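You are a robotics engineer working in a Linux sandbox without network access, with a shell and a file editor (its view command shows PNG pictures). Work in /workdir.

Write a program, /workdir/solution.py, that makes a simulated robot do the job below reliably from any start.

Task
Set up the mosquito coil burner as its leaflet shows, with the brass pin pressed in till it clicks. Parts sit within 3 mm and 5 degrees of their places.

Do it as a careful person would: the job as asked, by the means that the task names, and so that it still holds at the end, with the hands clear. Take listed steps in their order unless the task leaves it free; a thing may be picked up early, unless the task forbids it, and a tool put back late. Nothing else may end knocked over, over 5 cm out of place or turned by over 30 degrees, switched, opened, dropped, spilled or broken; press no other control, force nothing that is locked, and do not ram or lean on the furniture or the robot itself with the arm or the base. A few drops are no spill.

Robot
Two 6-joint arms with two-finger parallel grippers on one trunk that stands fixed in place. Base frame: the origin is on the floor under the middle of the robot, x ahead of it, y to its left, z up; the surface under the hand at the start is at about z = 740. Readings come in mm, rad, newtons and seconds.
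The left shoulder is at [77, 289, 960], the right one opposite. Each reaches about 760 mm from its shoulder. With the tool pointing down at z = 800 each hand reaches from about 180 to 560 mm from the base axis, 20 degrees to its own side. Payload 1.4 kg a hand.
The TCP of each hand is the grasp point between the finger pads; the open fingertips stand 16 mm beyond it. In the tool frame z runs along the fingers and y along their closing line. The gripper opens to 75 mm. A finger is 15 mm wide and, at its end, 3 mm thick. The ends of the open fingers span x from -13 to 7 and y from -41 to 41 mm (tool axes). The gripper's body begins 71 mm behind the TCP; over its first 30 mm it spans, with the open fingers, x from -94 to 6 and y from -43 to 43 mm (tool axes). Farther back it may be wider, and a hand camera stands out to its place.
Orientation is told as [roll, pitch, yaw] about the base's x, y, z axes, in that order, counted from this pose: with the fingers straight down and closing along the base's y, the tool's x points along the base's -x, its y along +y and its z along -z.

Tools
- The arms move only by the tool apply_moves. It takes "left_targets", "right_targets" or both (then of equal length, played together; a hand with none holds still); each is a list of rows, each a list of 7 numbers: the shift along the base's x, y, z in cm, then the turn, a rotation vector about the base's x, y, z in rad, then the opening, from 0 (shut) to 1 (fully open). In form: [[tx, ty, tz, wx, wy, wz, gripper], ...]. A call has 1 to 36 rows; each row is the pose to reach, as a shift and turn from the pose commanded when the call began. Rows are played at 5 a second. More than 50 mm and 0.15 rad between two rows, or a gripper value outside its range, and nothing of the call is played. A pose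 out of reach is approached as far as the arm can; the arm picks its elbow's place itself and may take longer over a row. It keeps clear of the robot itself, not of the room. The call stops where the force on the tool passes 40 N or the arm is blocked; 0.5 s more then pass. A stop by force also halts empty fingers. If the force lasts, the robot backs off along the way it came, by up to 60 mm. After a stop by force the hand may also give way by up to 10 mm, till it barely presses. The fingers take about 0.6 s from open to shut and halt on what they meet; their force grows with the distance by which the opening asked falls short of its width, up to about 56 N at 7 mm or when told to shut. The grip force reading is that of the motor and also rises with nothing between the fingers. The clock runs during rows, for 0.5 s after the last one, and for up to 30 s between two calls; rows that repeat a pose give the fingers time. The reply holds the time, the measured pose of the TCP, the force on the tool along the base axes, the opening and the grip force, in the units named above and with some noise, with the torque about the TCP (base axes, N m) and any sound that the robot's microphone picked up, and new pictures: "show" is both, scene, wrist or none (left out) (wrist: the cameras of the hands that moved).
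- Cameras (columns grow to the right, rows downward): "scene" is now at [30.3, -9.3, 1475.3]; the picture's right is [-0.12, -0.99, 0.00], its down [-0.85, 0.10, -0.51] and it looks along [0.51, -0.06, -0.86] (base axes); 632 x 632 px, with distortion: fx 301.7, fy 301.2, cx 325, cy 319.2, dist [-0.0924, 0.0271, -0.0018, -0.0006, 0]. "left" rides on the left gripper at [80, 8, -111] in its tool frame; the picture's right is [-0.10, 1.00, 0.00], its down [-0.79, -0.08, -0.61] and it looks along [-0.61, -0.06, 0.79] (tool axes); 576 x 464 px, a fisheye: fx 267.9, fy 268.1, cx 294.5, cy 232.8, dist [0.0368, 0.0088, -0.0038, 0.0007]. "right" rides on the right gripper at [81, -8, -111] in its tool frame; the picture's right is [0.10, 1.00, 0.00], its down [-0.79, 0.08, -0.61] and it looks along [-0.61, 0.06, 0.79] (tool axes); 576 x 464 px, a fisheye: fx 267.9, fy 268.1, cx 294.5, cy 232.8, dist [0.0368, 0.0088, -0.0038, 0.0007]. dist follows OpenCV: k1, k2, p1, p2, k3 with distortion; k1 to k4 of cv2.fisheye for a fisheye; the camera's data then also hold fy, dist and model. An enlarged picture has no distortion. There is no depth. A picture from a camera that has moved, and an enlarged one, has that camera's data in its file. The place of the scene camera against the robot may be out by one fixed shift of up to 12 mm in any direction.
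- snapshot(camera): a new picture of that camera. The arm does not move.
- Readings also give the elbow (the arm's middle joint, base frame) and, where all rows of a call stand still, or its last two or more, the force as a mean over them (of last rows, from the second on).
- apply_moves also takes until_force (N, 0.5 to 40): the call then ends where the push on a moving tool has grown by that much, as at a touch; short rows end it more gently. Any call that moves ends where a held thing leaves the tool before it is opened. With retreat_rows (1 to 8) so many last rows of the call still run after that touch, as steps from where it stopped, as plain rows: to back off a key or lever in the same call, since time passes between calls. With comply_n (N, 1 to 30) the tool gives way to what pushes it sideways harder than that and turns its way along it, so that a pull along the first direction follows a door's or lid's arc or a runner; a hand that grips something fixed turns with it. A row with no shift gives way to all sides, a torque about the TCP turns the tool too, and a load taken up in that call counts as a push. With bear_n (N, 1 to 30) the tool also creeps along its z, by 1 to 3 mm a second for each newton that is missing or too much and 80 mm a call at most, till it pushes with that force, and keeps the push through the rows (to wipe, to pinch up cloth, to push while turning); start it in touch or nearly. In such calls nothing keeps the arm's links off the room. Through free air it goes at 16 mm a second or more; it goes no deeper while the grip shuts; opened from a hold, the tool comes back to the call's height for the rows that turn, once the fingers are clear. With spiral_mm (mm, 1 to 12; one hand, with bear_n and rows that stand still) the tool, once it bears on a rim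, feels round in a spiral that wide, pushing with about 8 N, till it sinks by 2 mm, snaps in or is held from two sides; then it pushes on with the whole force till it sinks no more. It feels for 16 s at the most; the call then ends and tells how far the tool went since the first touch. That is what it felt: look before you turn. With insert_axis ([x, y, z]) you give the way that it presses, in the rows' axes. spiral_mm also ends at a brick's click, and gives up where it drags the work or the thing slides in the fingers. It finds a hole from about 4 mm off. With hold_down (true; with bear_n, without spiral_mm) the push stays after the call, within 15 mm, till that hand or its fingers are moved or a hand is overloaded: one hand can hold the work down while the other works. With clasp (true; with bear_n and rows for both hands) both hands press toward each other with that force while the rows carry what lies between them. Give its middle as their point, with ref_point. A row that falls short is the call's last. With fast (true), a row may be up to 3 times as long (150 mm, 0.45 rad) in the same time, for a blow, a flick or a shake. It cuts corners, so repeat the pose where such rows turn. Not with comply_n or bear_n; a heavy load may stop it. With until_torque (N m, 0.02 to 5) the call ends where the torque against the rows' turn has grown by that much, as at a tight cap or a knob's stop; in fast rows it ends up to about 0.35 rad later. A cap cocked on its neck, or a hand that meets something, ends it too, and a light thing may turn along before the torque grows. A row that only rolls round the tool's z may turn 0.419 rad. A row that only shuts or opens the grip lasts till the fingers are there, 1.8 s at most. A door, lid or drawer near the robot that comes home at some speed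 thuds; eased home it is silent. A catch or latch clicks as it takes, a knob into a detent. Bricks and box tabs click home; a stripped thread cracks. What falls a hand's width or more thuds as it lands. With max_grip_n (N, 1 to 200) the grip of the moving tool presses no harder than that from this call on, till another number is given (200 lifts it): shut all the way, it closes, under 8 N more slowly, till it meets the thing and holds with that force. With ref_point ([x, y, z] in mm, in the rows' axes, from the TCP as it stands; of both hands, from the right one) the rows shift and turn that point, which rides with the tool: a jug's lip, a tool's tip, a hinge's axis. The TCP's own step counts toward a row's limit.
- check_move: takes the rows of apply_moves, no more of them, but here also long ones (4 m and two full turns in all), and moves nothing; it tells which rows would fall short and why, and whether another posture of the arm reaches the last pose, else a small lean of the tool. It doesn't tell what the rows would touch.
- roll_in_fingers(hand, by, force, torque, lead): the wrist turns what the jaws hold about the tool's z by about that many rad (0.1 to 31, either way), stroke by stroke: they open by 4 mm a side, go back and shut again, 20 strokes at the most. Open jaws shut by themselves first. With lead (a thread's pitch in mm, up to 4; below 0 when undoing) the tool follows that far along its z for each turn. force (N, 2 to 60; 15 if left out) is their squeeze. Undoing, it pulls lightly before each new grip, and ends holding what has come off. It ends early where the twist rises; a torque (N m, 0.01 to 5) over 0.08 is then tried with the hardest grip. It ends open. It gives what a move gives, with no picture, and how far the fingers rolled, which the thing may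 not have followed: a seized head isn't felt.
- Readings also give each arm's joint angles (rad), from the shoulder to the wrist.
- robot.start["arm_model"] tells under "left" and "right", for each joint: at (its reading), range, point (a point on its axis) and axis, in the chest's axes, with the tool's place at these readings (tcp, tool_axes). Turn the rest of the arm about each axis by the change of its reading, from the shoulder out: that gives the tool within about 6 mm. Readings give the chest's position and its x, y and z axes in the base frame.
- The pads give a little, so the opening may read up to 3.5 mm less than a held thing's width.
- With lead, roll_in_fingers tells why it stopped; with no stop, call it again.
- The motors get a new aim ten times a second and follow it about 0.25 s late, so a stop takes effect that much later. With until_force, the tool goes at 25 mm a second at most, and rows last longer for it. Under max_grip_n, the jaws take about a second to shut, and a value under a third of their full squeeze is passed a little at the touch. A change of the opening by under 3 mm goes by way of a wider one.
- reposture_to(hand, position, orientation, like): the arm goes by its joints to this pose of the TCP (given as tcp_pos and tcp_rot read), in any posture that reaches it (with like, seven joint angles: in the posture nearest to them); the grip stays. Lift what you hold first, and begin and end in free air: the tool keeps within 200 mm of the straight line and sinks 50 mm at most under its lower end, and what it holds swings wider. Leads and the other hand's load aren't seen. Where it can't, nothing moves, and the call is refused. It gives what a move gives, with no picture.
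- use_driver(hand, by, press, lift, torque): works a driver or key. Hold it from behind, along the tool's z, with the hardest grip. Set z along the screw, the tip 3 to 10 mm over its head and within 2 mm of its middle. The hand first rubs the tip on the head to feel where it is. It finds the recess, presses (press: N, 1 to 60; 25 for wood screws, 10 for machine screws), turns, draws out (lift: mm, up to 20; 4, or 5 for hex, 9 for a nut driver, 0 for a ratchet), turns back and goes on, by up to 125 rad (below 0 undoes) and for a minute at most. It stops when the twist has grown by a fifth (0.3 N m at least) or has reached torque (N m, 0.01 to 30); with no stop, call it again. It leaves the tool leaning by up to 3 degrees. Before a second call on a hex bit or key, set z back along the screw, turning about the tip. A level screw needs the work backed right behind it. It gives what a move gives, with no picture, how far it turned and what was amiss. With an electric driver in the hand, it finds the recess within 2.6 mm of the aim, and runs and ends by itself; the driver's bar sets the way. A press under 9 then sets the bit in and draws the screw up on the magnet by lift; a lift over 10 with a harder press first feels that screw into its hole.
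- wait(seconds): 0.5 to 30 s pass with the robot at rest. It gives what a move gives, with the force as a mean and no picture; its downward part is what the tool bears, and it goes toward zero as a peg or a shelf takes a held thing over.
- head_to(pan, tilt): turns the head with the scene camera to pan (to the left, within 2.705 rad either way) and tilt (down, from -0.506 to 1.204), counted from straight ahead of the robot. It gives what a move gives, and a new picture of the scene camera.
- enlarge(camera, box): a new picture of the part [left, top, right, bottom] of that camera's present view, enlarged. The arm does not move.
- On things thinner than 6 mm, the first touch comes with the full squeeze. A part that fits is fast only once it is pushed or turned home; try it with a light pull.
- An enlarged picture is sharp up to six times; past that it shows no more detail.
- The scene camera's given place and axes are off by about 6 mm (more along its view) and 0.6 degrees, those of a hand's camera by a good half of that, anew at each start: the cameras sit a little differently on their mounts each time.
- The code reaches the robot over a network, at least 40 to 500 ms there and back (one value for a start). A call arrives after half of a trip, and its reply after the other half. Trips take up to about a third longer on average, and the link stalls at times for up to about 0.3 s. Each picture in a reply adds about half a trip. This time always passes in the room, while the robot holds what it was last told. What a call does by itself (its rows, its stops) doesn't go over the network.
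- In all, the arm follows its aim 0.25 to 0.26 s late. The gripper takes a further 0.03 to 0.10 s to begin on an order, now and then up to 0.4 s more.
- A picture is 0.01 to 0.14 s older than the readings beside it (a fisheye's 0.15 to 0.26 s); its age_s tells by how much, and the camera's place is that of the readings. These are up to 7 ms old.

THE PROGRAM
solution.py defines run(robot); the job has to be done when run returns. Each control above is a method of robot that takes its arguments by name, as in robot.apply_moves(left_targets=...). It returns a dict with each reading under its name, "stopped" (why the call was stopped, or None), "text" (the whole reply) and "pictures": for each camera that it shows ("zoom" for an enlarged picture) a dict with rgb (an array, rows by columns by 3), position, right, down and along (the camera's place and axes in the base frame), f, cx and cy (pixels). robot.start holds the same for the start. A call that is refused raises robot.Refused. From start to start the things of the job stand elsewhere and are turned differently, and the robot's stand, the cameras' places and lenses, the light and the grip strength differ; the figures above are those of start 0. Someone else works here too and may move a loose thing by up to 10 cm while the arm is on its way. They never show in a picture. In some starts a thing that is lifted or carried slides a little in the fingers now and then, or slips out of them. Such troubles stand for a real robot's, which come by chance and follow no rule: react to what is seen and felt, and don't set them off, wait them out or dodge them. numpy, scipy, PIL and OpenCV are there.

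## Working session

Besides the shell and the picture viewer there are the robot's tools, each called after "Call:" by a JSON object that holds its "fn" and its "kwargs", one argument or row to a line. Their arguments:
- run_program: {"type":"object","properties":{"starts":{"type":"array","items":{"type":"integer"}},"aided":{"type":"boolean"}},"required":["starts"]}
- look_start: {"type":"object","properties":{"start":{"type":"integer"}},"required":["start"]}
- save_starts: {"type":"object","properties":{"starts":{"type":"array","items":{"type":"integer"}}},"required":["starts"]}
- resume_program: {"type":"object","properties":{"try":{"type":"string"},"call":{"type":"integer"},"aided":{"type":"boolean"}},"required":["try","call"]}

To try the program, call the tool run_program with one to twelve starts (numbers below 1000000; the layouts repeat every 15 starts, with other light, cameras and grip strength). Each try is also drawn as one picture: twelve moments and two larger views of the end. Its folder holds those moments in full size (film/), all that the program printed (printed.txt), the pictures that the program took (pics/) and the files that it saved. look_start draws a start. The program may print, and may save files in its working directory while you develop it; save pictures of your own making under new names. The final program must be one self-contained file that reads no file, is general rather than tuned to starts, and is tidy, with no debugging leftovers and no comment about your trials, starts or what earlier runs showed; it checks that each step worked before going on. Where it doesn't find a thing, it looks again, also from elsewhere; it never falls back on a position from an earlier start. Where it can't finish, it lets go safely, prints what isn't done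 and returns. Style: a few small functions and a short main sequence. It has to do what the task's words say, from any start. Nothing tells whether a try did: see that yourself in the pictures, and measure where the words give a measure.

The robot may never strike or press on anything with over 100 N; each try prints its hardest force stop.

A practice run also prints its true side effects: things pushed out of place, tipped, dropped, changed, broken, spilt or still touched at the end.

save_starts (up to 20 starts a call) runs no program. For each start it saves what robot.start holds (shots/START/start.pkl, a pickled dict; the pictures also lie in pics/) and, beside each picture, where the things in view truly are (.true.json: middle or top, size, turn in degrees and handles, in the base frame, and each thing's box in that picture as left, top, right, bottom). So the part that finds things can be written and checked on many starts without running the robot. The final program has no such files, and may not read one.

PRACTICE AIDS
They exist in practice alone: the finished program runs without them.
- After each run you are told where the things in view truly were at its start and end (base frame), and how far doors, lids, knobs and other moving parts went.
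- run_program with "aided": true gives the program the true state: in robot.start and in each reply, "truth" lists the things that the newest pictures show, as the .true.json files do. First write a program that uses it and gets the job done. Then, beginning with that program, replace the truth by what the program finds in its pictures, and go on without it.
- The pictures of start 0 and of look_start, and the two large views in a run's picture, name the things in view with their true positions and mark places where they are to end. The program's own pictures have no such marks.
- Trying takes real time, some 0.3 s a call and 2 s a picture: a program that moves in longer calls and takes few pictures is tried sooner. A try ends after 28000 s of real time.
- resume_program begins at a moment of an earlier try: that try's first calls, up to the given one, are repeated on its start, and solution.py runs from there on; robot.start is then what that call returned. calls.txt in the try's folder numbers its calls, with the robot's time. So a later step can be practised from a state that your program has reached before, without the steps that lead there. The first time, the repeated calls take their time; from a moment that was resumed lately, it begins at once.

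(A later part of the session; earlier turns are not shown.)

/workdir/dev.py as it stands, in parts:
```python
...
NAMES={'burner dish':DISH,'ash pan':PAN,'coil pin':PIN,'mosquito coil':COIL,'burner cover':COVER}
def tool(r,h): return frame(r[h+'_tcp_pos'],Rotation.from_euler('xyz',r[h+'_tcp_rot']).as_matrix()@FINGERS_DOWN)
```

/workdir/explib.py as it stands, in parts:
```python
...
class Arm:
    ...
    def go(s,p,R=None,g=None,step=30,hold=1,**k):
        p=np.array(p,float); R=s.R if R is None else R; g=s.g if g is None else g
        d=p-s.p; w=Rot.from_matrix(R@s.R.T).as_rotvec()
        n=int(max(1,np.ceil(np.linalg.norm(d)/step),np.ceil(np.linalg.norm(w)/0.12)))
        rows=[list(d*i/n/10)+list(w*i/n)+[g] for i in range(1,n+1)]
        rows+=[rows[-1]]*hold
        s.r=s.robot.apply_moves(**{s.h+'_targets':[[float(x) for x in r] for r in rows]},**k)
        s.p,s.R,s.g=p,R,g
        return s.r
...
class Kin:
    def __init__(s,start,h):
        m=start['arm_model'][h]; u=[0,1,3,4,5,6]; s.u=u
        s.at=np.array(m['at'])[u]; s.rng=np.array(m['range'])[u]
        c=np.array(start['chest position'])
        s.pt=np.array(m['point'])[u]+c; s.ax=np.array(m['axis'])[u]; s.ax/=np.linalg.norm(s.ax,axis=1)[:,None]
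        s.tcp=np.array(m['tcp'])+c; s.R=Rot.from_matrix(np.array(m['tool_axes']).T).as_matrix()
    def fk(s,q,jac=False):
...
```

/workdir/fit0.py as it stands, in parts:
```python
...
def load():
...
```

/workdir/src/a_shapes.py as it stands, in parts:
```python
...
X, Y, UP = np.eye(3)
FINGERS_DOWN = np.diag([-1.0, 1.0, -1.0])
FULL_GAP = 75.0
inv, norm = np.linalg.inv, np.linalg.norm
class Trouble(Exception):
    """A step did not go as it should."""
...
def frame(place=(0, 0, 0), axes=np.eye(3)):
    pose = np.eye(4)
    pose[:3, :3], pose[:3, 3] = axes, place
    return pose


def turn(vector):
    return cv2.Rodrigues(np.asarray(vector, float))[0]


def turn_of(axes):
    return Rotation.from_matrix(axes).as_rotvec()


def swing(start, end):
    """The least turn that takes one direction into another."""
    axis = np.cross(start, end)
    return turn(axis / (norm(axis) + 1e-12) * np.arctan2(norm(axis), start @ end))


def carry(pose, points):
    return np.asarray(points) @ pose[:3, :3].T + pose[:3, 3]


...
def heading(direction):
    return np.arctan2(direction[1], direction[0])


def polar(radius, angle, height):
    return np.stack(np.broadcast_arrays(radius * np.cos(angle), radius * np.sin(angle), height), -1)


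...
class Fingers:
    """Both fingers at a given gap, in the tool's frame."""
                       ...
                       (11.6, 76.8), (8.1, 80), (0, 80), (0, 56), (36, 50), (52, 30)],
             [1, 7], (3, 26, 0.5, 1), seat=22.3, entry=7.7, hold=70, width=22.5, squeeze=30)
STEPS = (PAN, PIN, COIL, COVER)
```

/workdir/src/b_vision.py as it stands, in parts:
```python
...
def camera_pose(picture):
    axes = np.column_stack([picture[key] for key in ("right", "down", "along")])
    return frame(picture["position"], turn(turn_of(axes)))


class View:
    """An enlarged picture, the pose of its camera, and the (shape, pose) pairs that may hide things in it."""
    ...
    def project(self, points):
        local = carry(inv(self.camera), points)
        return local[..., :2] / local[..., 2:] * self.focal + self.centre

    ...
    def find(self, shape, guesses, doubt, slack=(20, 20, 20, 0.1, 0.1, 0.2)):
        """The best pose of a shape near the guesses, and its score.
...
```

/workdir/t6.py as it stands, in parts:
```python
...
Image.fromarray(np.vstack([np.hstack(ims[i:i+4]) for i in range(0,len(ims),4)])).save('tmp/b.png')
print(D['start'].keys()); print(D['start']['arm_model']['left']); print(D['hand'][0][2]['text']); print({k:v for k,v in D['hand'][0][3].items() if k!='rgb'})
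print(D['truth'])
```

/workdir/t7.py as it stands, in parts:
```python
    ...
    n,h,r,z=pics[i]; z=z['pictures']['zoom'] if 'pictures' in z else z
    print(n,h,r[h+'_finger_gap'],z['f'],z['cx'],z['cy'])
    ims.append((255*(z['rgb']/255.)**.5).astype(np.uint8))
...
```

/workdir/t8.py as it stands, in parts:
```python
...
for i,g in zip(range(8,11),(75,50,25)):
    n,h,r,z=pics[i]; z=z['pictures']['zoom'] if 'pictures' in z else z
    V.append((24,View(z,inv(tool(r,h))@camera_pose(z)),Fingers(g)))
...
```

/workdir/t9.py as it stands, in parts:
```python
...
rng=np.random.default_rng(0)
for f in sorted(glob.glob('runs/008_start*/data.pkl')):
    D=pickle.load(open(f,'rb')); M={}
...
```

View /workdir/tmp/a.png

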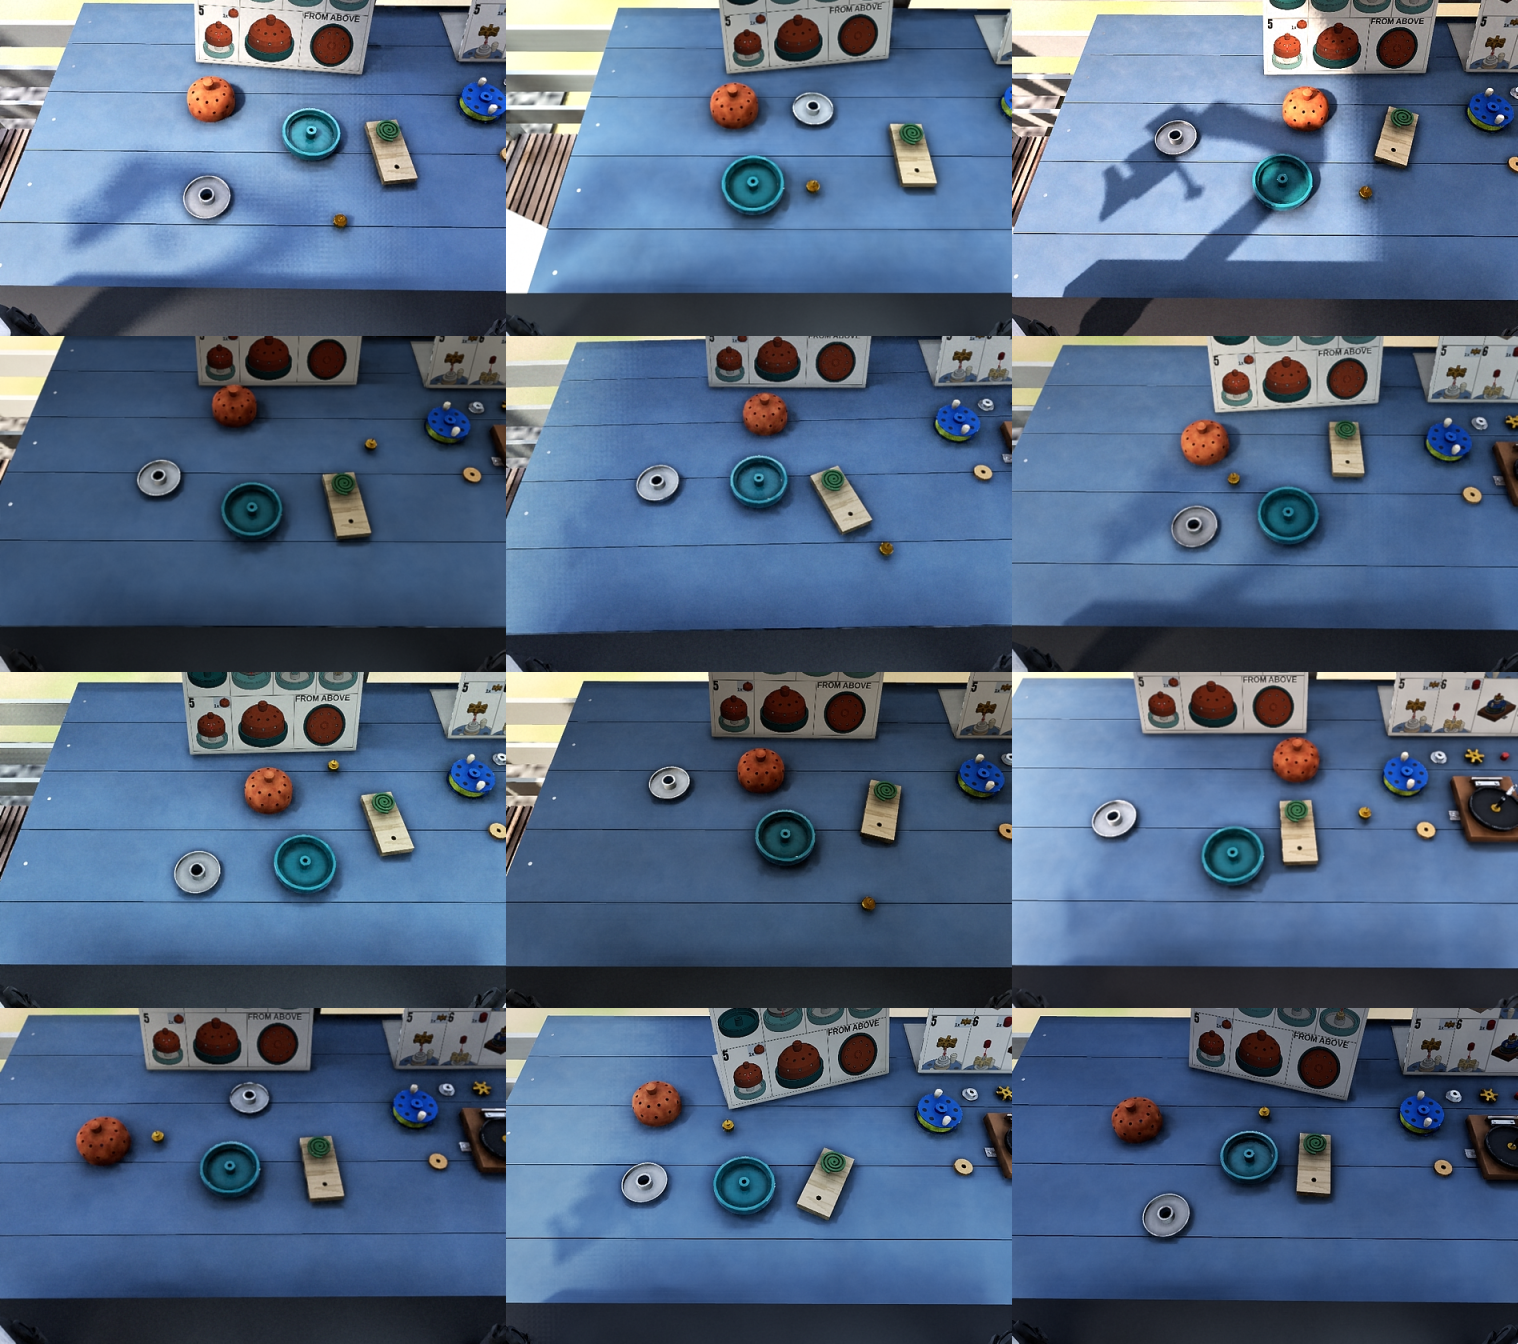

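```bash
cd /workdir; cat >> src/b_vision.py <<'E'


def enlarged(robot, name, lens, camera, points, screens=()):
    """A view through the camera `name` that just takes in the given points."""
    local = carry(inv(camera), points)
    flat = local[:, :2] / np.maximum(local[:, 2:], 20)
    low, high = np.clip(flat.min(0), -1.2, 1), np.clip(flat.max(0), -1, 1.2)
    half = max((high - low).max() / 2, 50 / lens["f"])
    corners = (low + high) / 2 + half * np.array([(-1, -1), (-1, 1), (1, -1), (1, 1)])
    if lens.get("model") == "fisheye":
        corners *= (np.arctan(norm(corners, axis=1)) / norm(corners, axis=1))[:, None]
    u, v = (corners * lens["f"] + [lens["cx"], lens["cy"]]).T
    limit = np.array(lens["rgb"].shape[1::-1])
    first = np.clip([u[:2].max(), v[::2].max()], 0, limit - 60)
    last = np.clip([u[2:].min(), v[1::2].min()], first + 60, limit)
    picture = robot.enlarge(camera=name, box=[int(edge) for edge in (*first, *last)])["pictures"]["zoom"]
    return View(picture, camera, screens)


def hull(part, pose, margin=0):
    """Points on the circles that bound a part."""
    angles = np.arange(12) * np.pi / 6
    return carry(pose, np.vstack([polar(part.radius + margin, angles, z) for z in (-margin / 2, part.height + margin / 2)]))


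def patches(view, part, count=4):
    """Where patches of a part's colour and size stand alone on the table, the likeliest first."""
    grid = np.stack(np.meshgrid(np.arange(170, 820, 2.0), np.arange(-520, 520, 2.0), [TABLE + 22]), -1)[:, :, 0]
    top = cv2.remap(view.image, view.project(grid).astype(np.float32), None, cv2.INTER_LINEAR)
    hue, saturation, _ = cv2.split(cv2.cvtColor(top / 255, cv2.COLOR_RGB2HSV))
    h0, h1, s0, s1 = part.colour
    own = np.float32((hue >= h0) & (hue <= h1) & (saturation >= s0) & (saturation <= s1))
    table = np.float32((abs(hue - 217) < 16) & (saturation > 0.25))
    distance = np.hypot(*np.mgrid[-52:53, -52:53]) * 2
    disc, ring = np.float32(distance < 0.85 * part.radius), np.float32(abs(distance - 1.25 * part.radius - 12) < 7)
    inside, beside, free = (cv2.filter2D(mask, -1, k / k.sum()) for mask, k in ((own, disc), (own, ring), (table, ring)))
    merit = (inside - beside) * (0.6 + 0.4 * free)
    found = []
    while len(found) < count and merit.max() > 0.15:
        best = np.unravel_index(merit.argmax(), merit.shape)
        found.append((grid[best], merit[best]))
        merit[norm(grid - grid[best], axis=2) < part.radius + 20] = 0
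    return found
E
cat > t10.py <<'E'
from dev import *
import pickle
np.set_printoptions(precision=2,suppress=True,linewidth=160)
for f in sorted(glob.glob('runs/008_start*/data.pkl')):
    D=pickle.load(open(f,'rb')); z=D['over']
    v=View(z,camera_pose(z))
    for t in D['truth']:
        if t['name'] in NAMES:
            p=NAMES[t['name']]
            print(p.name.split()[-1],f[9:16],[(int(norm((c-t['centre'])[:2])),round(float(m),2)) for c,m in patches(v,p)])
E
python3 t10.py | sort -s -k1,1
```

```text
coil start0/ [(34, 0.83)]
coil start1/ [(25, 0.84)]
coil start10 [(11, 0.86)]
coil start13 [(21, 0.84)]
coil start14 [(21, 0.83)]
coil start2/ [(26, 0.86)]
coil start3/ [(18, 0.83)]
coil start5/ [(22, 0.87)]
coil start6/ [(24, 0.87)]
coil start7/ [(32, 0.86)]
coil start8/ [(18, 0.88)]
coil start9/ [(19, 0.88)]
cover start0/ [(29, 0.91), (372, 0.6), (246, 0.34)]
cover start1/ [(14, 1.0), (389, 0.41), (216, 0.38), (252, 0.34)]
cover start10 [(228, 0.6), (329, 0.58), (23, 0.56), (206, 0.53)]
cover start13 [(14, 0.92)]
cover start14 [(7, 0.99)]
cover start2/ [(13, 1.0), (416, 0.59), (293, 0.54), (223, 0.51)]
cover start3/ [(5, 1.0), (247, 0.59), (293, 0.54), (266, 0.49)]
cover start5/ [(12, 1.0), (282, 0.62), (195, 0.28)]
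cover start6/ [(14, 0.98), (436, 0.37), (173, 0.34), (390, 0.3)]
cover start7/ [(17, 1.0), (872, 0.54), (506, 0.41)]
cover start8/ [(18, 0.99), (527, 0.6), (375, 0.46), (221, 0.44)]
cover start9/ [(13, 0.99), (372, 0.66), (459, 0.54), (841, 0.31)]
dish start0/ [(36, 1.0), (315, 0.27), (48, 0.15)]
dish start1/ [(17, 1.0), (434, 0.33)]
dish start10 [(19, 0.99)]
dish start13 [(17, 1.0)]
dish start14 [(17, 1.0)]
dish start2/ [(16, 1.0), (347, 0.17)]
dish start3/ [(8, 1.0), (373, 0.2)]
dish start5/ [(14, 1.0), (371, 0.37)]
dish start6/ [(2, 1.0), (421, 0.39)]
dish start7/ [(10, 1.0), (371, 0.42)]
dish start8/ [(7, 1.0), (343, 0.21)]
dish start9/ [(9, 0.86), (354, 0.19)]
pan start0/ [(14, 0.93), (411, 0.81), (293, 0.63), (193, 0.58)]
pan start1/ [(6, 0.95), (259, 0.78), (278, 0.58), (492, 0.54)]
pan start10 [(9, 0.94), (790, 0.67), (779, 0.54), (318, 0.53)]
pan start13 [(7, 0.96), (767, 0.54), (399, 0.54), (759, 0.5)]
pan start14 [(21, 0.95), (427, 0.85), (427, 0.58), (797, 0.54)]
pan start2/ [(15, 0.95), (381, 0.74), (278, 0.56), (692, 0.54)]
pan start3/ [(3, 0.95), (410, 0.83), (772, 0.6), (440, 0.54)]
pan start5/ [(3, 0.95), (772, 0.7), (793, 0.54), (467, 0.53)]
pan start6/ [(8, 0.95), (412, 0.69), (885, 0.54), (307, 0.53)]
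pan start7/ [(14, 0.95), (275, 0.74), (681, 0.55), (639, 0.54)]
pan start8/ [(1, 0.93), (365, 0.84), (777, 0.54), (333, 0.54)]
pan start9/ [(1, 0.93), (312, 0.83), (355, 0.56), (730, 0.54)]
pin start0/ [(15, 1.0), (423, 0.38)]
pin start1/ [(7, 0.97)]
pin start10 [(10, 0.97), (280, 0.57), (237, 0.29), (209, 0.25)]
pin start13 [(8, 0.99)]
pin start14 [(12, 0.99)]
pin start2/ [(10, 0.97), (614, 0.26), (148, 0.25), (614, 0.19)]
pin start3/ [(9, 0.92)]
pin start5/ [(4, 1.0)]
pin start6/ [(9, 0.98), (341, 0.9), (297, 0.47), (272, 0.36)]
pin start7/ [(16, 0.98), (720, 0.15)]
pin start8/ [(11, 0.94)]
pin start9/ [(539, 0.93), (8, 0.91)]
```

```bash
cd /workdir; sed -i 's/(3, 26, 0.5, 1)/(3, 38, 0.47, 1)/' src/a_shapes.py; cat > src/c_arm.py <<'E'


# ---------------------------------------------------------------- arms

PAD = np.array([0.0, 0.0, 10.0])
HAND = np.array([(x, y, z) for x, y, z in product((-94, -45, 6), (-48, 0, 48), (-71, -110))]
                + [(x, y, z) for x, y, z in product((75, 103), (-22, 22), (-108, -136))]
                + [(x, y, -55) for x, y in product((-58, 8), (-55, 55))] + [(40, 0, -125), (-10, 0, -190)], float)
FRICTION = np.array([4.5, 12, 10, 7, 6, 8]) / 1000
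STIFFNESS = np.array([80, 80, 80, 11, 10, 10]) * 1000.0


def attitude(yaw, tilt):
    """Tool axes with the fingers leaning by `tilt` toward the heading `yaw`."""
    return turn(UP * yaw) @ turn(-Y * tilt) @ FINGERS_DOWN


class Arm:
    """One arm. Its soft joints stay behind their command by up to FRICTION, which the moves make up for."""

    def __init__(self, robot, name):
        self.robot, self.name, self.side = robot, name, 1 if name == "left" else -1
        model, chest = robot.start["arm_model"][name], np.array(robot.start["chest position"])
        self.used = np.flatnonzero(norm(model["axis"], axis=1))
        self.home, self.limits, pivots, axes = (np.array(model[key])[self.used] for key in ("at", "range", "point", "axis"))
        self.pivots, self.axes = pivots + chest, axes / norm(axes, axis=1)[:, None]
        self.limits += [[0.05, -0.05], [0.05, -0.05], [0.35, -0.4], [0.03, -0.03], [0.1, -0.1], [0.05, -0.05]]
        self.tool = frame(chest + model["tcp"], turn(turn_of(np.transpose(model["tool_axes"]))))
        self.reading, self.lag, self.bend = robot.start, np.zeros(6), np.eye(4)
        self.opening, self.load, self.held = 1.0, None, None
        self.lens = robot.start["pictures"][name]
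        self.mount = inv(self.pose) @ camera_pose(self.lens)

    @property
    def pose(self):
        """The tool's pose: as read, and bent by what the camera last showed."""
        axes = Rotation.from_euler("xyz", self.reading[self.name + "_tcp_rot"]).as_matrix() @ FINGERS_DOWN
        return frame(self.reading[self.name + "_tcp_pos"], axes) @ self.bend

    @property
    def gap(self):
        return self.reading[self.name + "_finger_gap"]

    @property
    def joints(self):
        return self.solve(self.pose, np.array(self.reading[self.name + "_joint angles"])[self.used], 0.25)[0]

    def bearing(self, place):
        return heading(place[:2] - self.pivots[0, :2])

    def forward(self, joints):
        """Tool poses and Jacobians for joint angles (any number of sets at once)."""
        poses, pivots, axes = np.eye(4), [], []
        for pivot, axis, angle in zip(self.pivots, self.axes, np.moveaxis(joints - self.home, -1, 0)):
            link = np.zeros(angle.shape + (4, 4)) + np.eye(4)
            link[..., :3, :3] = Rotation.from_rotvec(angle[..., None] * axis).as_matrix()
            link[..., :3, 3] = pivot - link[..., :3, :3] @ pivot
            poses = poses @ link
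            pivots.append(poses[..., :3, :] @ np.r_[pivot, 1])
            axes.append(poses[..., :3, :3] @ axis)
        poses = poses @ self.tool @ self.bend
        jacobian = np.concatenate([np.cross(axes, poses[..., :3, 3] - np.array(pivots)), axes], -1)
        return poses, np.moveaxis(jacobian, 0, -1)

    def solve(self, poses, joints=None, leeway=0.0):
        """Joint angles that come nearest to tool poses, and by how much (mm) they miss."""
        if joints is None:
            joints = np.zeros(poses.shape[:-2] + (6,)) + [0, 0.6, 1.6, 0.6, 1.57, 0]
            joints[..., 0] = -heading((poses[..., :2, 3] - self.pivots[0, :2]).T)
        weights = np.array([1, 1, 1, 200, 200, 200.0])
        for _ in range(40):
            reached, jacobian = self.forward(joints)
            twist = turn_of(poses[..., :3, :3] @ np.swapaxes(reached[..., :3, :3], -1, -2))
            error = np.concatenate([(poses - reached)[..., :3, 3], twist], -1) * weights
            if abs(error).max() < 0.005:
                break
            back = np.swapaxes(jacobian, -1, -2) * weights
            step = np.linalg.solve(back @ np.swapaxes(back, -1, -2) + 25 * np.eye(6), back @ error[..., None])[..., 0]
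            step /= np.maximum(1, abs(step).max(-1, keepdims=True) / 0.4)
            joints = np.clip(joints + step, self.limits[:, 0] - leeway, self.limits[:, 1] + leeway)
        return joints, norm(error, axis=-1)

    def play(self, path, **options):
        """Command the joints along a path that begins at their present command."""
        start, poses = self.joints, self.forward(path)[0]
        for first in range(0, max(len(poses) - 1, 1), 34):
            origin, rows = poses[first], poses[first + 1:first + 35]
            rows = [[*(pose - origin)[:3, 3] / 10, *turn_of(pose[:3, :3] @ origin[:3, :3].T), self.opening]
                    for pose in (*rows, rows[-1] if len(rows) else origin)]
            self.reading = self.robot.apply_moves(**{self.name + "_targets": np.array(rows).tolist()}, **options)
            if self.reading["stopped"]:
                self.lag = np.zeros(6)
                raise Trouble(f"the {self.name} arm was stopped: {self.reading['stopped']}")
        self.lag = np.clip(self.lag + path[-1] - path[0] - (self.joints - start), -FRICTION, FRICTION)

    def glide(self, goal, pace=30.0):
        """Go to a pose at `pace` mm a row; returns how far (mm) the tool ends from it."""
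        start = self.joints
        change = self.solve(goal, start if norm((goal - self.pose)[:3, 3]) < 80 else None)[0] - start
        probe = self.forward(start + np.linspace(0, 1, 13)[:, None] * change)[0]
        strides = norm(np.diff(probe[:, :3, 3], axis=0), axis=1)
        turns = norm(turn_of(probe[1:, :3, :3] @ np.swapaxes(probe[:-1, :3, :3], 1, 2)), axis=1)
        count = int(12 * max(strides.max() / pace, turns.max() / 0.09)) + 1
        moves = np.linspace(0, 1, count + 1)[:, None] * change
        self.play(start + moves + np.clip(self.lag + 4 * moves, -FRICTION, FRICTION))
        return norm((goal - self.pose)[:3, 3])

    def settle(self, goal, within=0.25, pace=10.0):
        """Go to a pose and correct until the tool is there."""
        for attempt in range(6):
            miss = self.glide(goal, pace)
            if miss < within and norm(turn_of(goal[:3, :3] @ self.pose[:3, :3].T)) < 0.02 * within:
                return
            if miss > 6 and attempt:
                raise Trouble(f"the {self.name} hand stays {miss:.0f} mm off its aim")

    def grip(self, gap, force=200):
        self.opening = float(np.clip(gap / FULL_GAP, 0, 1))
        self.play(np.tile(self.joints + self.lag, (5, 1)), max_grip_n=force)

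    def view(self, points, screens=()):
        return enlarged(self.robot, self.name, self.lens, self.pose @ self.mount, points, screens)

    def calibrate(self):
        """Find where the hand's camera truly sits, from the outline of the open fingers."""
        fingers = Fingers(self.gap)
        view = self.view(carry(self.pose, [(6, -58, 24), (6, 58, 24), (-20, 0, -20)]))
        pose, score = view.find(fingers, [self.pose], (14, 22, 0), slack=(20, 20, 20, 0.003, 0.003, 0.003))
        if score > 0.8:
            self.mount = inv(pose) @ view.camera
        return score > 0.8

    def level(self, pose):
        """Correct the tool's attitude by a part that is known to stand level; returns the part's corrected pose."""
        tool = self.pose
        right = frame(tool[:3, 3], swing(pose[:3, 2], UP)) @ frame(-tool[:3, 3])
        self.bend = self.bend @ inv(tool) @ right @ tool
        return right @ pose
E
cat > build.py <<'E'
import glob,sys
s=''.join(open(f).read() for f in sorted(glob.glob('/workdir/src/*.py')))
for extra in sys.argv[1:]: s+='\n\n'+open(extra).read()
open('/workdir/solution.py','w').write(s); compile(s,'s','exec'); print(len(s.splitlines()),'lines')
E
cat > x_arm.py <<'E'
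def run(robot):
    np.set_printoptions(precision=2,suppress=True,linewidth=170)
    rng=np.random.default_rng(1)
    for name in ('left','right'):
        A=Arm(robot,name)
        print('calib',A.calibrate(),A.mount[:3,3])
        for pos,tilt in (((450,60*A.side,840),.3),((620,150*A.side,850),.8)):
            pos=np.array(pos,float); g=frame(pos,attitude(A.bearing(pos),tilt))
            print('far',round(A.glide(g),2),(A.pose-g)[:3,3],np.degrees(turn_of(A.pose[:3,:3]@g[:3,:3].T)))
            for size in (10,5,2,1,1,.5,-10,-5):
                d=rng.normal(size=3)*size/1.7 if size>0 else UP*size
                g=frame(g[:3,3]+d,turn(rng.normal(size=3)*.002*max(size,0))@g[:3,:3])
                out=[]
                for i in range(4):
                    q=A.solve(g,A.joints)[0]
                    m=A.glide(g,10); out.append(f'{m:.2f}/{np.degrees(norm(turn_of(A.pose[:3,:3]@g[:3,:3].T))):.2f} {((A.joints-q)*1000).round(0).astype(int)}')
                print(size,' | '.join(out))
        A.glide(frame((200,480*A.side,960),attitude(.7*A.side,0)))
E
python3 build.py x_arm.py
```

```text
498 lines
```

Call:
{"fn": "run_program", "kwargs": {
  "starts": [0,5]
}}

```text
start 0: the program ran to its end; ended at 164 s after 136 calls; force stops 0; side effects: none; picture: runs/009_start0/film.png
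truly, at the start (base frame, mm): burner dish middle [513.0, -100.0, 756.0], turned 62.0 degrees; ash pan middle [363.0, 117.0, 750.0], turned 34.0 degrees; mosquito coil middle [512.0, -266.0, 778.0], turned -83.0 degrees; burner cover middle [610.0, 128.0, 780.0], turned -76.0 degrees; coil pin middle [311.0, -145.0, 761.0], turned -12.0 degrees; coil rest middle [477.0, -270.0, 761.0], turned -83.0 degrees; new drag disc middle [470.0, -530.0, 744.0], turned -90.0 degrees
truly, at the end (base frame, mm): burner dish middle [513.0, -100.0, 756.0], turned 62.0 degrees; ash pan middle [363.0, 117.0, 750.0], turned 34.0 degrees; mosquito coil middle [512.0, -266.0, 778.0], turned -83.0 degrees; burner cover middle [610.0, 128.0, 780.0], turned -76.0 degrees; coil pin middle [311.0, -145.0, 761.0], turned -12.0 degrees; new drag disc middle [470.0, -530.0, 744.0], turned -90.0 degrees; coil rest middle [477.0, -270.0, 761.0], turned -83.0 degrees
 [1 1 4 0 2 1]
-10 9.38/0.97 [ -1 -14  -3   1   3   1] | 7.45/0.69 [ 2  5 13 -6 -2  0] | 4.24/0.35 [-4  4  5 -3 -2  0] | 1.70/0.18 [ 2  5 -5  3  0  0]
-5 5.24/0.61 [-1 -4 -6  1  4  1] | 1.59/0.25 [ 1 -2  4  1 -2  0] | 1.49/0.18 [-2  2 -1 -1  1  0] | 1.14/0.13 [ 2  1 -1 -2  0  0]
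calib True [  82.84   -7.43 -117.44]
far 1.61 [-0.1 -0.1  1.6] [-0.2  -0.4   0.25]
10 2.37/0.30 [-4  6 -5  3  1 -1] | 1.98/0.14 [ 3  4  0 -3  1  0] | 3.46/0.40 [-4  3  6 -4 -2  1] | 1.14/0.44 [  2   4 -10  13   0  -2]
5 4.05/0.40 [-1 -8 -1  2 -1 -2] | 0.93/0.22 [ 1  4 -4  3 -1 -1] | 1.60/0.38 [-1  2  2 -5  3  5] | 2.49/0.46 [2 2 2 4 0 2]
2 1.75/0.65 [-1  4 -9 16  1  2] | 2.47/0.36 [ 2  4 -1 -9  1  0] | 3.82/0.23 [ -2  -1  15 -12  -4  -3] | 3.20/0.35 [ 3  0  8 -2  2  2]
1 1.67/0.40 [-3  1 -5  5  2  4] | 1.72/0.40 [ 1  0 -4  3 -5 -3] | 1.70/0.28 [-1 -1  3  2  3 -1] | 1.60/0.26 [ 2 -1  1  0 -3  0]
1 3.71/0.60 [-1 -4 -4 -2  4 -1] | 1.71/0.18 [ 2 -3  5  1 -1  2] | 1.23/0.16 [-3  1 -3  2 -2 -1] | 1.73/0.37 [ 3 -1 -1 -3  0 -2]
0.5 1.92/0.16 [-2  1  5 -3 -1 -1] | 1.71/0.23 [3 0 3 1 1 1] | 1.39/0.22 [-1 -1 -1 -1  1  0] | 1.40/0.21 [ 1  0 -2 -1 -1  1]
-10 1.84/0.26 [-1 -4  1 -1  0 -1] | 1.12/0.15 [ 2  2 -1 -1 -1  0] | 1.13/0.14 [-2  1 -1  0  1  0] | 1.50/0.17 [ 3  0  2 -1  1  0]
-5 3.24/0.28 [ -3   0  11 -11  -1   2] | 1.31/0.23 [ 2  0  0 -4  1  0] | 1.42/0.22 [-3  0  0 -4 -2 -2] | 1.33/0.23 [ 3  1 -5  7  1  1]
far 1.84 [ 0.1 -0.7 -1.7] [-0.51  0.51 -0.18]
10 13.49/1.61 [ 1 21  1  6  2 -1] | 5.26/0.98 [  0 -11   9 -15   1  -1] | 4.31/0.87 [  0  -9   8 -14  -2   1] | 2.99/0.52 [-1 -8  7 -8 -1  0]
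5 2.49/0.19 [ 2 -3 -4  8  4  2] | 1.29/0.25 [-2 -1 -1  1  1  3] | 1.82/0.13 [ 2 -1  5 -3  1  0] | 2.64/0.77 [-4  4 -7 16 -6 -5]
2 1.16/0.44 [-1  2 -5 10 -2  1] | 2.25/0.10 [  1   2   6 -10   1   2] | 2.64/0.16 [-2  1  6 -6  1  0] | 2.24/0.29 [ 4  1 -3  1  0 -1]
1 0.97/0.08 [-2  1 -4  4 -1 -2] | 1.23/0.08 [ 3  0 -2  3  2  1] | 0.82/0.09 [-2 -1  0  2 -2 -1] | 1.37/0.18 [ 2  1 -2  4  0  1]
1 2.45/0.62 [ -1  -2   2 -11   1   1] | 1.47/0.42 [-1  0  1 -7 -4  1] | 0.89/0.21 [ 1  0 -1  3 -2  0] | 0.67/0.15 [-1  0  1  0 -1 -3]
0.5 2.26/0.46 [ 1  0 -1 -6  1 -2] | 1.47/0.41 [-2 -1  1 -4  0  4] | 1.25/0.20 [ 2  0 -1  2  0 -1] | 1.43/0.17 [-2  0  0  0  1 -1]
-10 2.24/0.40 [ 1 -6  6  2 -5 -1] | 1.40/0.34 [ 0  0  4 -4  4  4] | 1.49/0.22 [-1  0  3 -1 -2  2] | 1.44/0.24 [ 2 -1  4 -1  0 -2]
-5 2.26/0.22 [-3 -3 -1  6  0 -1] | 1.98/0.25 [ 3  4  0 -3  3  6] | 1.51/0.08 [-2  4 -3  0 -3 -1] | 2.37/0.51 [ 2  3 -2  8  2 -1]

start 5: the program ran to its end; ended at 205 s after 136 calls; force stops 0; side effects: none; picture: runs/009_start5/film.png
truly, at the start (base frame, mm): burner dish middle [447.0, -42.0, 756.0], turned 33.0 degrees; ash pan middle [599.0, 226.0, 750.0], turned 70.0 degrees; mosquito coil middle [556.0, -270.0, 778.0], turned -106.0 degrees; burner cover middle [630.0, 11.0, 780.0], turned 95.0 degrees; coil pin middle [299.0, -199.0, 761.0], turned -167.0 degrees; coil rest middle [522.0, -260.0, 761.0], turned -106.0 degrees; new drag disc middle [470.0, -530.0, 744.0], turned -90.0 degrees; reel spool middle [610.0, -505.0, 765.0], turned -90.0 degrees
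truly, at the end (base frame, mm): burner dish middle [447.0, -42.0, 756.0], turned 33.0 degrees; ash pan middle [599.0, 226.0, 750.0], turned 70.0 degrees; mosquito coil middle [556.0, -270.0, 778.0], turned -106.0 degrees; burner cover middle [630.0, 11.0, 780.0], turned 95.0 degrees; coil pin middle [299.0, -199.0, 761.0], turned -167.0 degrees; new drag disc middle [470.0, -530.0, 744.0], turned -90.0 degrees; coil rest middle [522.0, -260.0, 761.0], turned -106.0 degrees
 3] | 1.04/0.13 [-2  0  1 -1 -1  1]
-10 3.73/0.68 [ 2 -3 -1 -8  2 -1] | 5.22/0.56 [-2  6  5 -1 -3 -1] | 2.13/0.46 [ 2  5 -5  8  1 -2] | 3.42/0.35 [ 0  4  4 -4  2  4]
-5 2.13/0.30 [-3 -4  3 -3 -4  0] | 2.13/0.35 [ 2 -4  3 -3  0 -2] | 1.47/0.19 [-2  0 -1  4  0  0] | 1.61/0.38 [ 2 -2  3 -8  1  0]
calib True [  81.39   -6.98 -108.61]
far 2.77 [1.  1.5 2.1] [ 0.18 -0.5   0.37]
10 1.63/0.17 [-2  0  3  0  1 -2] | 1.70/0.24 [ 3  1 -6  6  1 -1] | 1.12/0.40 [-2  1 -2 -2 -1  5] | 1.23/0.35 [ 2 -1  0  1 -1 -4]
5 1.17/0.19 [ 0  2  1 -1 -2 -1] | 1.80/0.33 [  0   4 -13  13   2   4] | 2.51/0.18 [-2  2  7 -7 -2 -4] | 3.27/0.59 [ 1  2  3  4 -1  4]
2 2.08/0.19 [  0   0   9 -12   1  -1] | 1.94/0.15 [-1 -1  7 -4  1  0] | 1.07/0.29 [ 1  0 -1 -2 -3 -2] | 2.49/0.06 [  0   0 -10  10   1   0]
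1 2.13/0.23 [  1   2 -12  11  -2  -2] | 2.74/0.33 [-2  0 10 -9  0  3] | 0.81/0.32 [ 2  0  3 -4  4 -2] | 2.21/0.17 [-3  0 -7  6 -1  0]
1 3.34/0.76 [ 2 -2 -1 -9  0 -2] | 1.28/0.27 [-3 -1  3 -1 -2  2] | 1.81/0.26 [ 2 -1  3  1 -1  1] | 0.89/0.18 [ 0 -1  2  0  3 -1]
0.5 1.71/0.39 [ 0  1 -1 -6  1  1] | 0.29/0.24 [ 0  2 -3  1 -2 -4] | 0.71/0.38 [ 1  2 -1 -1  6  5] | 1.65/0.17 [-2  1  4 -2 -1 -1]
-10 1.34/0.22 [ 2 -5  7 -4  0 -1] | 1.52/0.27 [-3  4 -8  7  0  0] | 1.99/0.16 [ 2  3 -7  2  0  2] | 4.17/0.38 [-3  2 10 -6  1  0]
-5 1.61/0.25 [ 2 -3  1  0  0 -1] | 1.80/0.27 [-3  0 -1 -3 -2 -2] | 1.42/0.22 [2 0 2 2 1 0] | 1.18/0.32 [-2  0  0  0  2  3]
far 6.27 [-2.6 -3.5 -4.5] [-0.25  0.47 -0.24]
10 13.35/1.56 [-3 13 13  1 -5  0] | 1.60/0.26 [ 4  3 -5  2  7  1] | 3.34/0.80 [  0  -6   6 -13   3  -4] | 1.21/0.32 [ 1 -4  4 -2  4  4]
5 2.82/0.37 [ 1 -3 -2 -2  0  1] | 1.22/0.23 [ 0 -1  4 -1  3  1] | 2.05/0.28 [ 3 -3  6 -3 -2 -1] | 3.18/0.34 [-1 -1 -6  2  2 -2]
2 3.40/0.39 [ 3 -2 -6  2  5  5] | 0.29/0.21 [-1  0  0 -2 -4  1] | 1.27/0.21 [ 2  0 -1  1  0 -2] | 0.66/0.11 [-1 -1  4 -5 -2  0]
1 1.26/0.23 [ 0  0  2  1 -1 -2] | 3.55/0.31 [  0   1 -11   5  -1  -2] | 1.51/0.37 [-1  1 -2 -4  0  4] | 2.55/0.43 [2 1 2 4 4 1]
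1 1.07/0.14 [-1 -2  3  0  0 -2] | 1.07/0.09 [ 2 -2  4 -1  3  1] | 0.57/0.12 [-1 -1  0 -1 -2  1] | 0.67/0.10 [ 0 -1  0 -1  0  0]
0.5 0.82/0.07 [ 0 -1 -1  2  1  0] | 0.42/0.10 [ 0  0  0 -1  0  0] | 0.58/0.12 [-1  1 -2  2 -2  0] | 0.51/0.05 [1 0 0 0 0 0]
-10 1.49/0.37 [ 0  0  0 -7  0 -1] | 0.53/0.12 [ 0  1  0 -1  2  0] | 2.18/0.39 [ 0  0  2  4 -1 -1] | 0.54/0.28 [ 1  0  4 -6  1  5]
-5 1.75/0.40 [-1  3 -3  7  1 -3] | 1.75/0.46 [ 0  2 -1 -7 -4  3] | 2.29/0.18 [-1  1  6 -6 -3  1] | 1.29/0.16 [ 3  2 -7  7  3  0]
```

```bash
cd /workdir; cat > x_arm.py <<'E'
def run(robot):
    import pickle
    rng=np.random.default_rng(1); out=[]
    for name,pos,tilt in (('left',(450,60,840),.3),('right',(620,-150,850),.8)):
        A=Arm(robot,name)
        pos=np.array(pos,float); g=frame(pos,attitude(A.bearing(pos),tilt))
        A.reading=robot.reposture_to(hand=name,position=pos.tolist(),orientation=Rotation.from_matrix(g[:3,:3]@FINGERS_DOWN).as_euler('xyz').tolist())
        q0=A.solve(g)[0]; q=q0.copy(); log=[]
        def step(d,n=1):
            nonlocal q
            A.play(np.linspace(q,q+d,n+1)); q=q+d; log.append((A.reading['time'],q-q0,A.joints-q0,np.array(A.reading[name+'_joint angles'])[A.used]-q0))
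        sg=np.array([1,1,-1,1,1,1.])
        step(sg*.04,3)
        for i in range(3): step(sg*0)
        for i in range(14): step(-sg*.003)
        for i in range(2): step(sg*0)
        for i in range(14): step(sg*.003)
        for i in range(4): step(-sg*.01)
        for i in range(4): step(sg*.01)
        step(-sg*.04,6); step(sg*0)
        for i in range(30): step(rng.normal(size=6)*.008-(q-q0)*.3)
        out.append(log)
        A.glide(frame((200,480*A.side,960),attitude(.7*A.side,0)))
    pickle.dump(out,open('log.pkl','wb'))
E
python3 build.py x_arm.py
```

```text
504 lines
```

Call:
{"fn": "run_program", "kwargs": {
  "starts": [0,5]
}}

```text
start 0: the program ran to its end; ended at 181 s after 152 calls; force stops 0; side effects: none; picture: runs/010_start0/film.png
truly, at the start (base frame, mm): burner dish middle [513.0, -100.0, 756.0], turned 62.0 degrees; ash pan middle [363.0, 117.0, 750.0], turned 34.0 degrees; mosquito coil middle [512.0, -266.0, 778.0], turned -83.0 degrees; burner cover middle [610.0, 128.0, 780.0], turned -76.0 degrees; coil pin middle [311.0, -145.0, 761.0], turned -12.0 degrees; coil rest middle [477.0, -270.0, 761.0], turned -83.0 degrees; new drag disc middle [470.0, -530.0, 744.0], turned -90.0 degrees
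truly, at the end (base frame, mm): burner dish middle [513.0, -100.0, 756.0], turned 62.0 degrees; ash pan middle [363.0, 117.0, 750.0], turned 34.0 degrees; mosquito coil middle [512.0, -266.0, 778.0], turned -83.0 degrees; burner cover middle [610.0, 128.0, 780.0], turned -76.0 degrees; coil pin middle [311.0, -145.0, 761.0], turned -12.0 degrees; new drag disc middle [470.0, -530.0, 744.0], turned -90.0 degrees; coil rest middle [477.0, -270.0, 761.0], turned -83.0 degrees

start 5: the program ran to its end; ended at 225 s after 152 calls; force stops 0; side effects: none; picture: runs/010_start5/film.png
truly, at the start (base frame, mm): burner dish middle [447.0, -42.0, 756.0], turned 33.0 degrees; ash pan middle [599.0, 226.0, 750.0], turned 70.0 degrees; mosquito coil middle [556.0, -270.0, 778.0], turned -106.0 degrees; burner cover middle [630.0, 11.0, 780.0], turned 95.0 degrees; coil pin middle [299.0, -199.0, 761.0], turned -167.0 degrees; coil rest middle [522.0, -260.0, 761.0], turned -106.0 degrees; new drag disc middle [470.0, -530.0, 744.0], turned -90.0 degrees; reel spool middle [610.0, -505.0, 765.0], turned -90.0 degrees
truly, at the end (base frame, mm): burner dish middle [447.0, -42.0, 756.0], turned 33.0 degrees; ash pan middle [599.0, 226.0, 750.0], turned 70.0 degrees; mosquito coil middle [556.0, -270.0, 778.0], turned -106.0 degrees; burner cover middle [630.0, 11.0, 780.0], turned 95.0 degrees; coil pin middle [299.0, -199.0, 761.0], turned -167.0 degrees; new drag disc middle [470.0, -530.0, 744.0], turned -90.0 degrees; coil rest middle [522.0, -260.0, 761.0], turned -106.0 degrees
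```

```bash
cd /workdir; cat > t11.py <<'E'
import pickle,numpy as np,matplotlib; matplotlib.use('Agg'); import matplotlib.pyplot as plt
fig,ax=plt.subplots(4,6,figsize=(20,13))
L=pickle.load(open('runs/010_start0/log.pkl','rb'))+pickle.load(open('runs/010_start5/log.pkl','rb'))
for r,log in enumerate(L):
    c=np.array([l[1] for l in log])*1000;q=np.array([l[2] for l in log])*1000
    for j in range(6):
        a=ax[r,j]; a.plot(c[:34,j],q[:34,j],'b.-');a.plot(c[33:44,j],q[33:44,j],'r.-');a.plot(c[43:,j],q[43:,j],'g.-',lw=.5);a.grid();a.set_aspect('equal')
plt.tight_layout();plt.savefig('tmp/a.png',dpi=85)
E
python3 t11.py
```

```text
Traceback (most recent call last):
  File "/workdir/t11.py", line 1, in <module>
    import pickle,numpy as np,matplotlib; matplotlib.use('Agg'); import matplotlib.pyplot as plt
    ^^^^^^^^^^^^^^^^^^^^^^^^^^^^^^^^^^^^
ModuleNotFoundError: No module named 'matplotlib'
```

```bash
cd /workdir; cat > t11.py <<'E'
import pickle,numpy as np,cv2
L=pickle.load(open('runs/010_start0/log.pkl','rb'))+pickle.load(open('runs/010_start5/log.pkl','rb'))
S=300;im=np.full((4*S,6*S,3),255,np.uint8)
for r,log in enumerate(L):
    c=np.array([l[1] for l in log])*1000;q=np.array([l[2] for l in log])*1000
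    for j in range(6):
        sg=-1 if j==2 else 1
        f=lambda x,y:(int(j*S+(x*sg+20)*S/70),int((r+1)*S-(y*sg+20)*S/70))
        for g in range(-20,50,10):
            cv2.line(im,f(g*sg,-20*sg),f(g*sg,50*sg),(0,0,0) if g==-20 else(220,220,220));cv2.line(im,f(-20*sg,g*sg),f(50*sg,g*sg),(0,0,0) if g==-20 else (220,220,220))
        for i in range(len(c)-1):
            col=(255,0,0) if i<33 else (0,0,255) if i<43 else (0,170,0)
            cv2.line(im,f(c[i,j],q[i,j]),f(c[i+1,j],q[i+1,j]),col,1,cv2.LINE_AA);cv2.circle(im,f(c[i,j],q[i,j]),2,col,-1)
cv2.imwrite('tmp/a.png',im)
np.set_printoptions(precision=1,suppress=True,linewidth=170)
for l in L[1][:46]: print(l[0],l[1]*1000,l[2]*1000,(l[3]-l[2])*1000)
E
python3 t11.py
```

```text
93.0 [ 40.  40. -40.  40.  40.  40.] [ 36.3  26.7 -31.7  33.5  32.2  35.2] [-0.1 -0.4  1.7  0.8 -1.  -0.2]
94.1 [ 40.  40. -40.  40.  40.  40.] [ 37.3  28.1 -32.6  34.2  36.2  35.2] [-1.1 -1.8  0.6  0.1 -0.9 -0.2]
95.2 [ 40.  40. -40.  40.  40.  40.] [ 37.5  28.2 -32.8  34.3  36.3  35.3] [-1.3  0.1  0.8 -0.  -1.1 -0.3]
96.3 [ 40.  40. -40.  40.  40.  40.] [ 37.1  28.5 -33.4  34.5  34.7  33.6] [-0.9 -0.2  1.4 -0.2  0.6  1.4]
97.4 [ 37.  37. -37.  37.  37.  37.] [ 36.2  28.5 -34.5  36.6  36.1  35.2] [-1.  -0.2  2.5 -0.3 -0.8 -0.1]
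98.5 [ 34.  34. -34.  34.  34.  34.] [ 32.7  28.1 -35.7  35.2  32.5  33.3] [ 0.5 -1.7  3.7 -2.9  0.8 -0.3]
99.6 [ 31.  31. -31.  31.  31.  31.] [ 32.1  28.6 -35.3  34.3  32.   32.9] [-0.9 -2.2  3.3 -2.   1.2  0.2]
100.7 [ 28.  28. -28.  28.  28.  28.] [ 30.8  28.1 -34.4  33.9  32.6  33.4] [ 0.4 -1.8  2.4 -1.6  0.7 -0.4]
101.8 [ 25.  25. -25.  25.  25.  25.] [ 28.7  27.7 -34.5  34.3  28.3  29. ] [-0.5 -1.3  2.5 -2.  -0.   1. ]
103.0 [ 22.  22. -22.  22.  22.  22.] [ 25.   27.2 -34.1  34.3  27.8  28.5] [-0.8 -0.9  2.1 -2.   0.4 -0.5]
104.0 [ 19.  19. -19.  19.  19.  19.] [ 23.6  27.6 -29.7  29.5  28.   24.6] [-1.4 -1.3  2.7 -0.2  0.2 -0.6]
105.2 [ 16.  16. -16.  16.  16.  16.] [ 19.7  27.2 -29.4  29.5  25.3  21.8] [-0.5 -0.9  2.4 -0.2 -1.  -0.8]
106.2 [ 13.  13. -13.  13.  13.  13.] [ 15.3  26.2 -25.1  27.   16.9  19.4] [ 1.  -1.9  0.1  0.2  0.4 -0.4]
107.3 [ 10.  10. -10.  10.  10.  10.] [ 12.1  27.4 -27.4  29.1  14.1  18.6] [ 0.1 -3.1  2.4 -1.8  0.2 -1.5]
108.5 [ 7.  7. -7.  7.  7.  7.] [  9.1  25.  -17.1  19.1   9.   16.4] [ 0.2 -0.7  2.1 -0.8  0.3 -0.3]
109.5 [ 4.  4. -4.  4.  4.  4.] [  6.6  25.6 -18.5  20.    7.3  14.6] [ 0.6 -2.2  3.5 -1.7 -0.  -0.6]
110.6 [ 1.  1. -1.  1.  1.  1.] [ 3.3 20.6 -7.1  4.5  5.  10. ] [-0.1 -1.2  1.1 -0.3  0.3  0. ]
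111.8 [-2. -2.  2. -2. -2. -2.] [ 1.6 17.7 -7.2  5.5  3.7  8.7] [ 0.6 -1.4  1.2 -1.2 -0.5  0.3]
112.8 [-2. -2.  2. -2. -2. -2.] [ 1.4 17.2 -6.4  5.1  3.6  8.6] [ 0.8 -0.9  0.4 -0.8 -0.4  0.4]
114.0 [-2. -2.  2. -2. -2. -2.] [ 1.4 17.1 -6.5  5.4  3.6  8.6] [ 0.8 -0.8  2.5 -1.1 -0.4  0.4]
115.1 [ 1.  1. -1.  1.  1.  1.] [ 1.3 17.6 -4.8  5.1  3.5  8.6] [ 0.9 -0.3  0.8 -0.9 -0.3  0.5]
116.2 [ 4.  4. -4.  4.  4.  4.] [ 3.2 16.4 -2.2  1.8  4.9  9.9] [-1.  -0.1  0.2  1.5 -1.6 -0.9]
117.3 [ 7.  7. -7.  7.  7.  7.] [ 5.7 17.9 -5.   9.2  6.2 10.3] [-0.5 -1.6  3.  -0.9 -0.9 -0.3]
118.4 [ 10.  10. -10.  10.  10.  10.] [ 6.6 17.7 -4.8  9.1  5.4  9.5] [ 0.6 -1.4  2.8 -0.8  1.8  0.5]
119.5 [ 13.  13. -13.  13.  13.  13.] [ 8.9 17.9 -4.7  8.8  6.6  9.8] [ 0.3 -0.6  2.7 -0.5  0.6  0.3]
120.6 [ 16.  16. -16.  16.  16.  16.] [11.9 16.9 -2.3  6.4  9.  11.2] [ 0.3  0.4 -1.7  1.9  0.2 -1.1]
121.7 [ 19.  19. -19.  19.  19.  19.] [ 14.8  18.6 -13.6  22.1  11.7  14. ] [ 1.5 -1.3  4.6 -3.8  2.6  0. ]
122.8 [ 22.  22. -22.  22.  22.  22.] [ 19.8  18.  -12.3  19.4  16.5  16.8] [-0.6 -1.7  1.3 -1.1 -0.3 -0.8]
123.9 [ 25.  25. -25.  25.  25.  25.] [ 21.6  17.2 -10.4  18.4  17.8  18.2] [-0.4  0.1 -0.6 -0.1 -0.5 -1.1]
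125.0 [ 28.  28. -28.  28.  28.  28.] [ 24.3  18.8 -14.2  20.6  21.7  20.1] [-0.1 -1.5  1.2 -0.3 -0.4 -1.1]
126.1 [ 31.  31. -31.  31.  31.  31.] [ 27.   18.2 -13.4  20.6  23.5  22. ] [-0.7 -0.8  0.4 -0.3 -1.3 -0.9]
127.2 [ 34.  34. -34.  34.  34.  34.] [ 29.4  19.2 -19.9  28.1  24.7  27.4] [-0.2 -1.9  1.9 -0.8 -2.4 -1.3]
128.3 [ 37.  37. -37.  37.  37.  37.] [ 34.7  23.9 -27.5  33.1  31.1  26.9] [ 0.5 -0.6  0.5  1.2  2.1  1.1]
129.4 [ 40.  40. -40.  40.  40.  40.] [ 35.6  26.1 -29.9  34.4  32.4  28.3] [-0.4 -1.7  0.9 -0.1  0.8 -0.3]
130.5 [ 30.  30. -30.  30.  30.  30.] [ 33.1  25.6 -32.   35.9  33.1  27.9] [ 0.1 -1.3  3.  -3.6  0.1  0.1]
131.6 [ 20.  20. -20.  20.  20.  20.] [ 24.8  24.7 -22.9  18.6  28.4  26.7] [-0.5 -1.4  0.9 -0.3 -0.2 -0.7]
132.7 [ 10.  10. -10.  10.  10.  10.] [ 14.5  23.7 -16.9  15.4  16.4  16.6] [-0.3 -0.3  0.9 -0.1 -2.1 -0.6]
133.8 [-0.  0.  0. -0.  0. -0.] [  3.3  22.2 -13.3  13.1   5.5   8.6] [-0.  -0.8  4.3 -2.8 -0.2  0.4]
134.9 [ 10.  10. -10.  10.  10.  10.] [  8.9  22.9 -10.4  12.5   9.6   9.8] [ 0.3 -1.6  2.4 -1.2 -0.3  0.3]
136.0 [ 20.  20. -20.  20.  20.  20.] [16.5 22.3 -9.1 21.9 16.  14.6] [-0.3 -1.   0.1  0.4  0.2 -0.6]
137.1 [ 30.  30. -30.  30.  30.  30.] [ 25.2  23.6 -11.6  23.1  20.7  19.5] [-1.  -0.3  2.6 -0.9  0.5 -0.5]
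138.2 [ 40.  40. -40.  40.  40.  40.] [ 33.9  24.7 -25.   34.8  28.4  26.4] [-0.7 -1.4  3.  -3.5  0.8 -0.4]
140.3 [0. 0. 0. 0. 0. 0.] [ 3.9 19.9 -4.5  7.7  8.9  9.1] [-0.7  1.4 -1.5  2.6  0.3 -0. ]
141.4 [0. 0. 0. 0. 0. 0.] [ 3.7 19.8 -4.3  7.6  8.8  8.9] [-0.5  1.5 -1.7  2.7  0.5  0.1]
142.5 [ 3.9  1.3 -7.5 23.   7.  -9.1] [ 4.6 18.2 -3.2 17.   8.1 -4. ] [ 0.6  1.2 -0.8  1.3  1.1  1.1]
143.7 [ -3.5   1.6 -17.7  17.4   1.3   3.4] [ 1.6 19.6 -7.7 18.1  8.9 -1.1] [ 0.6 -2.3  1.7 -0.8  0.3 -0.8]
```

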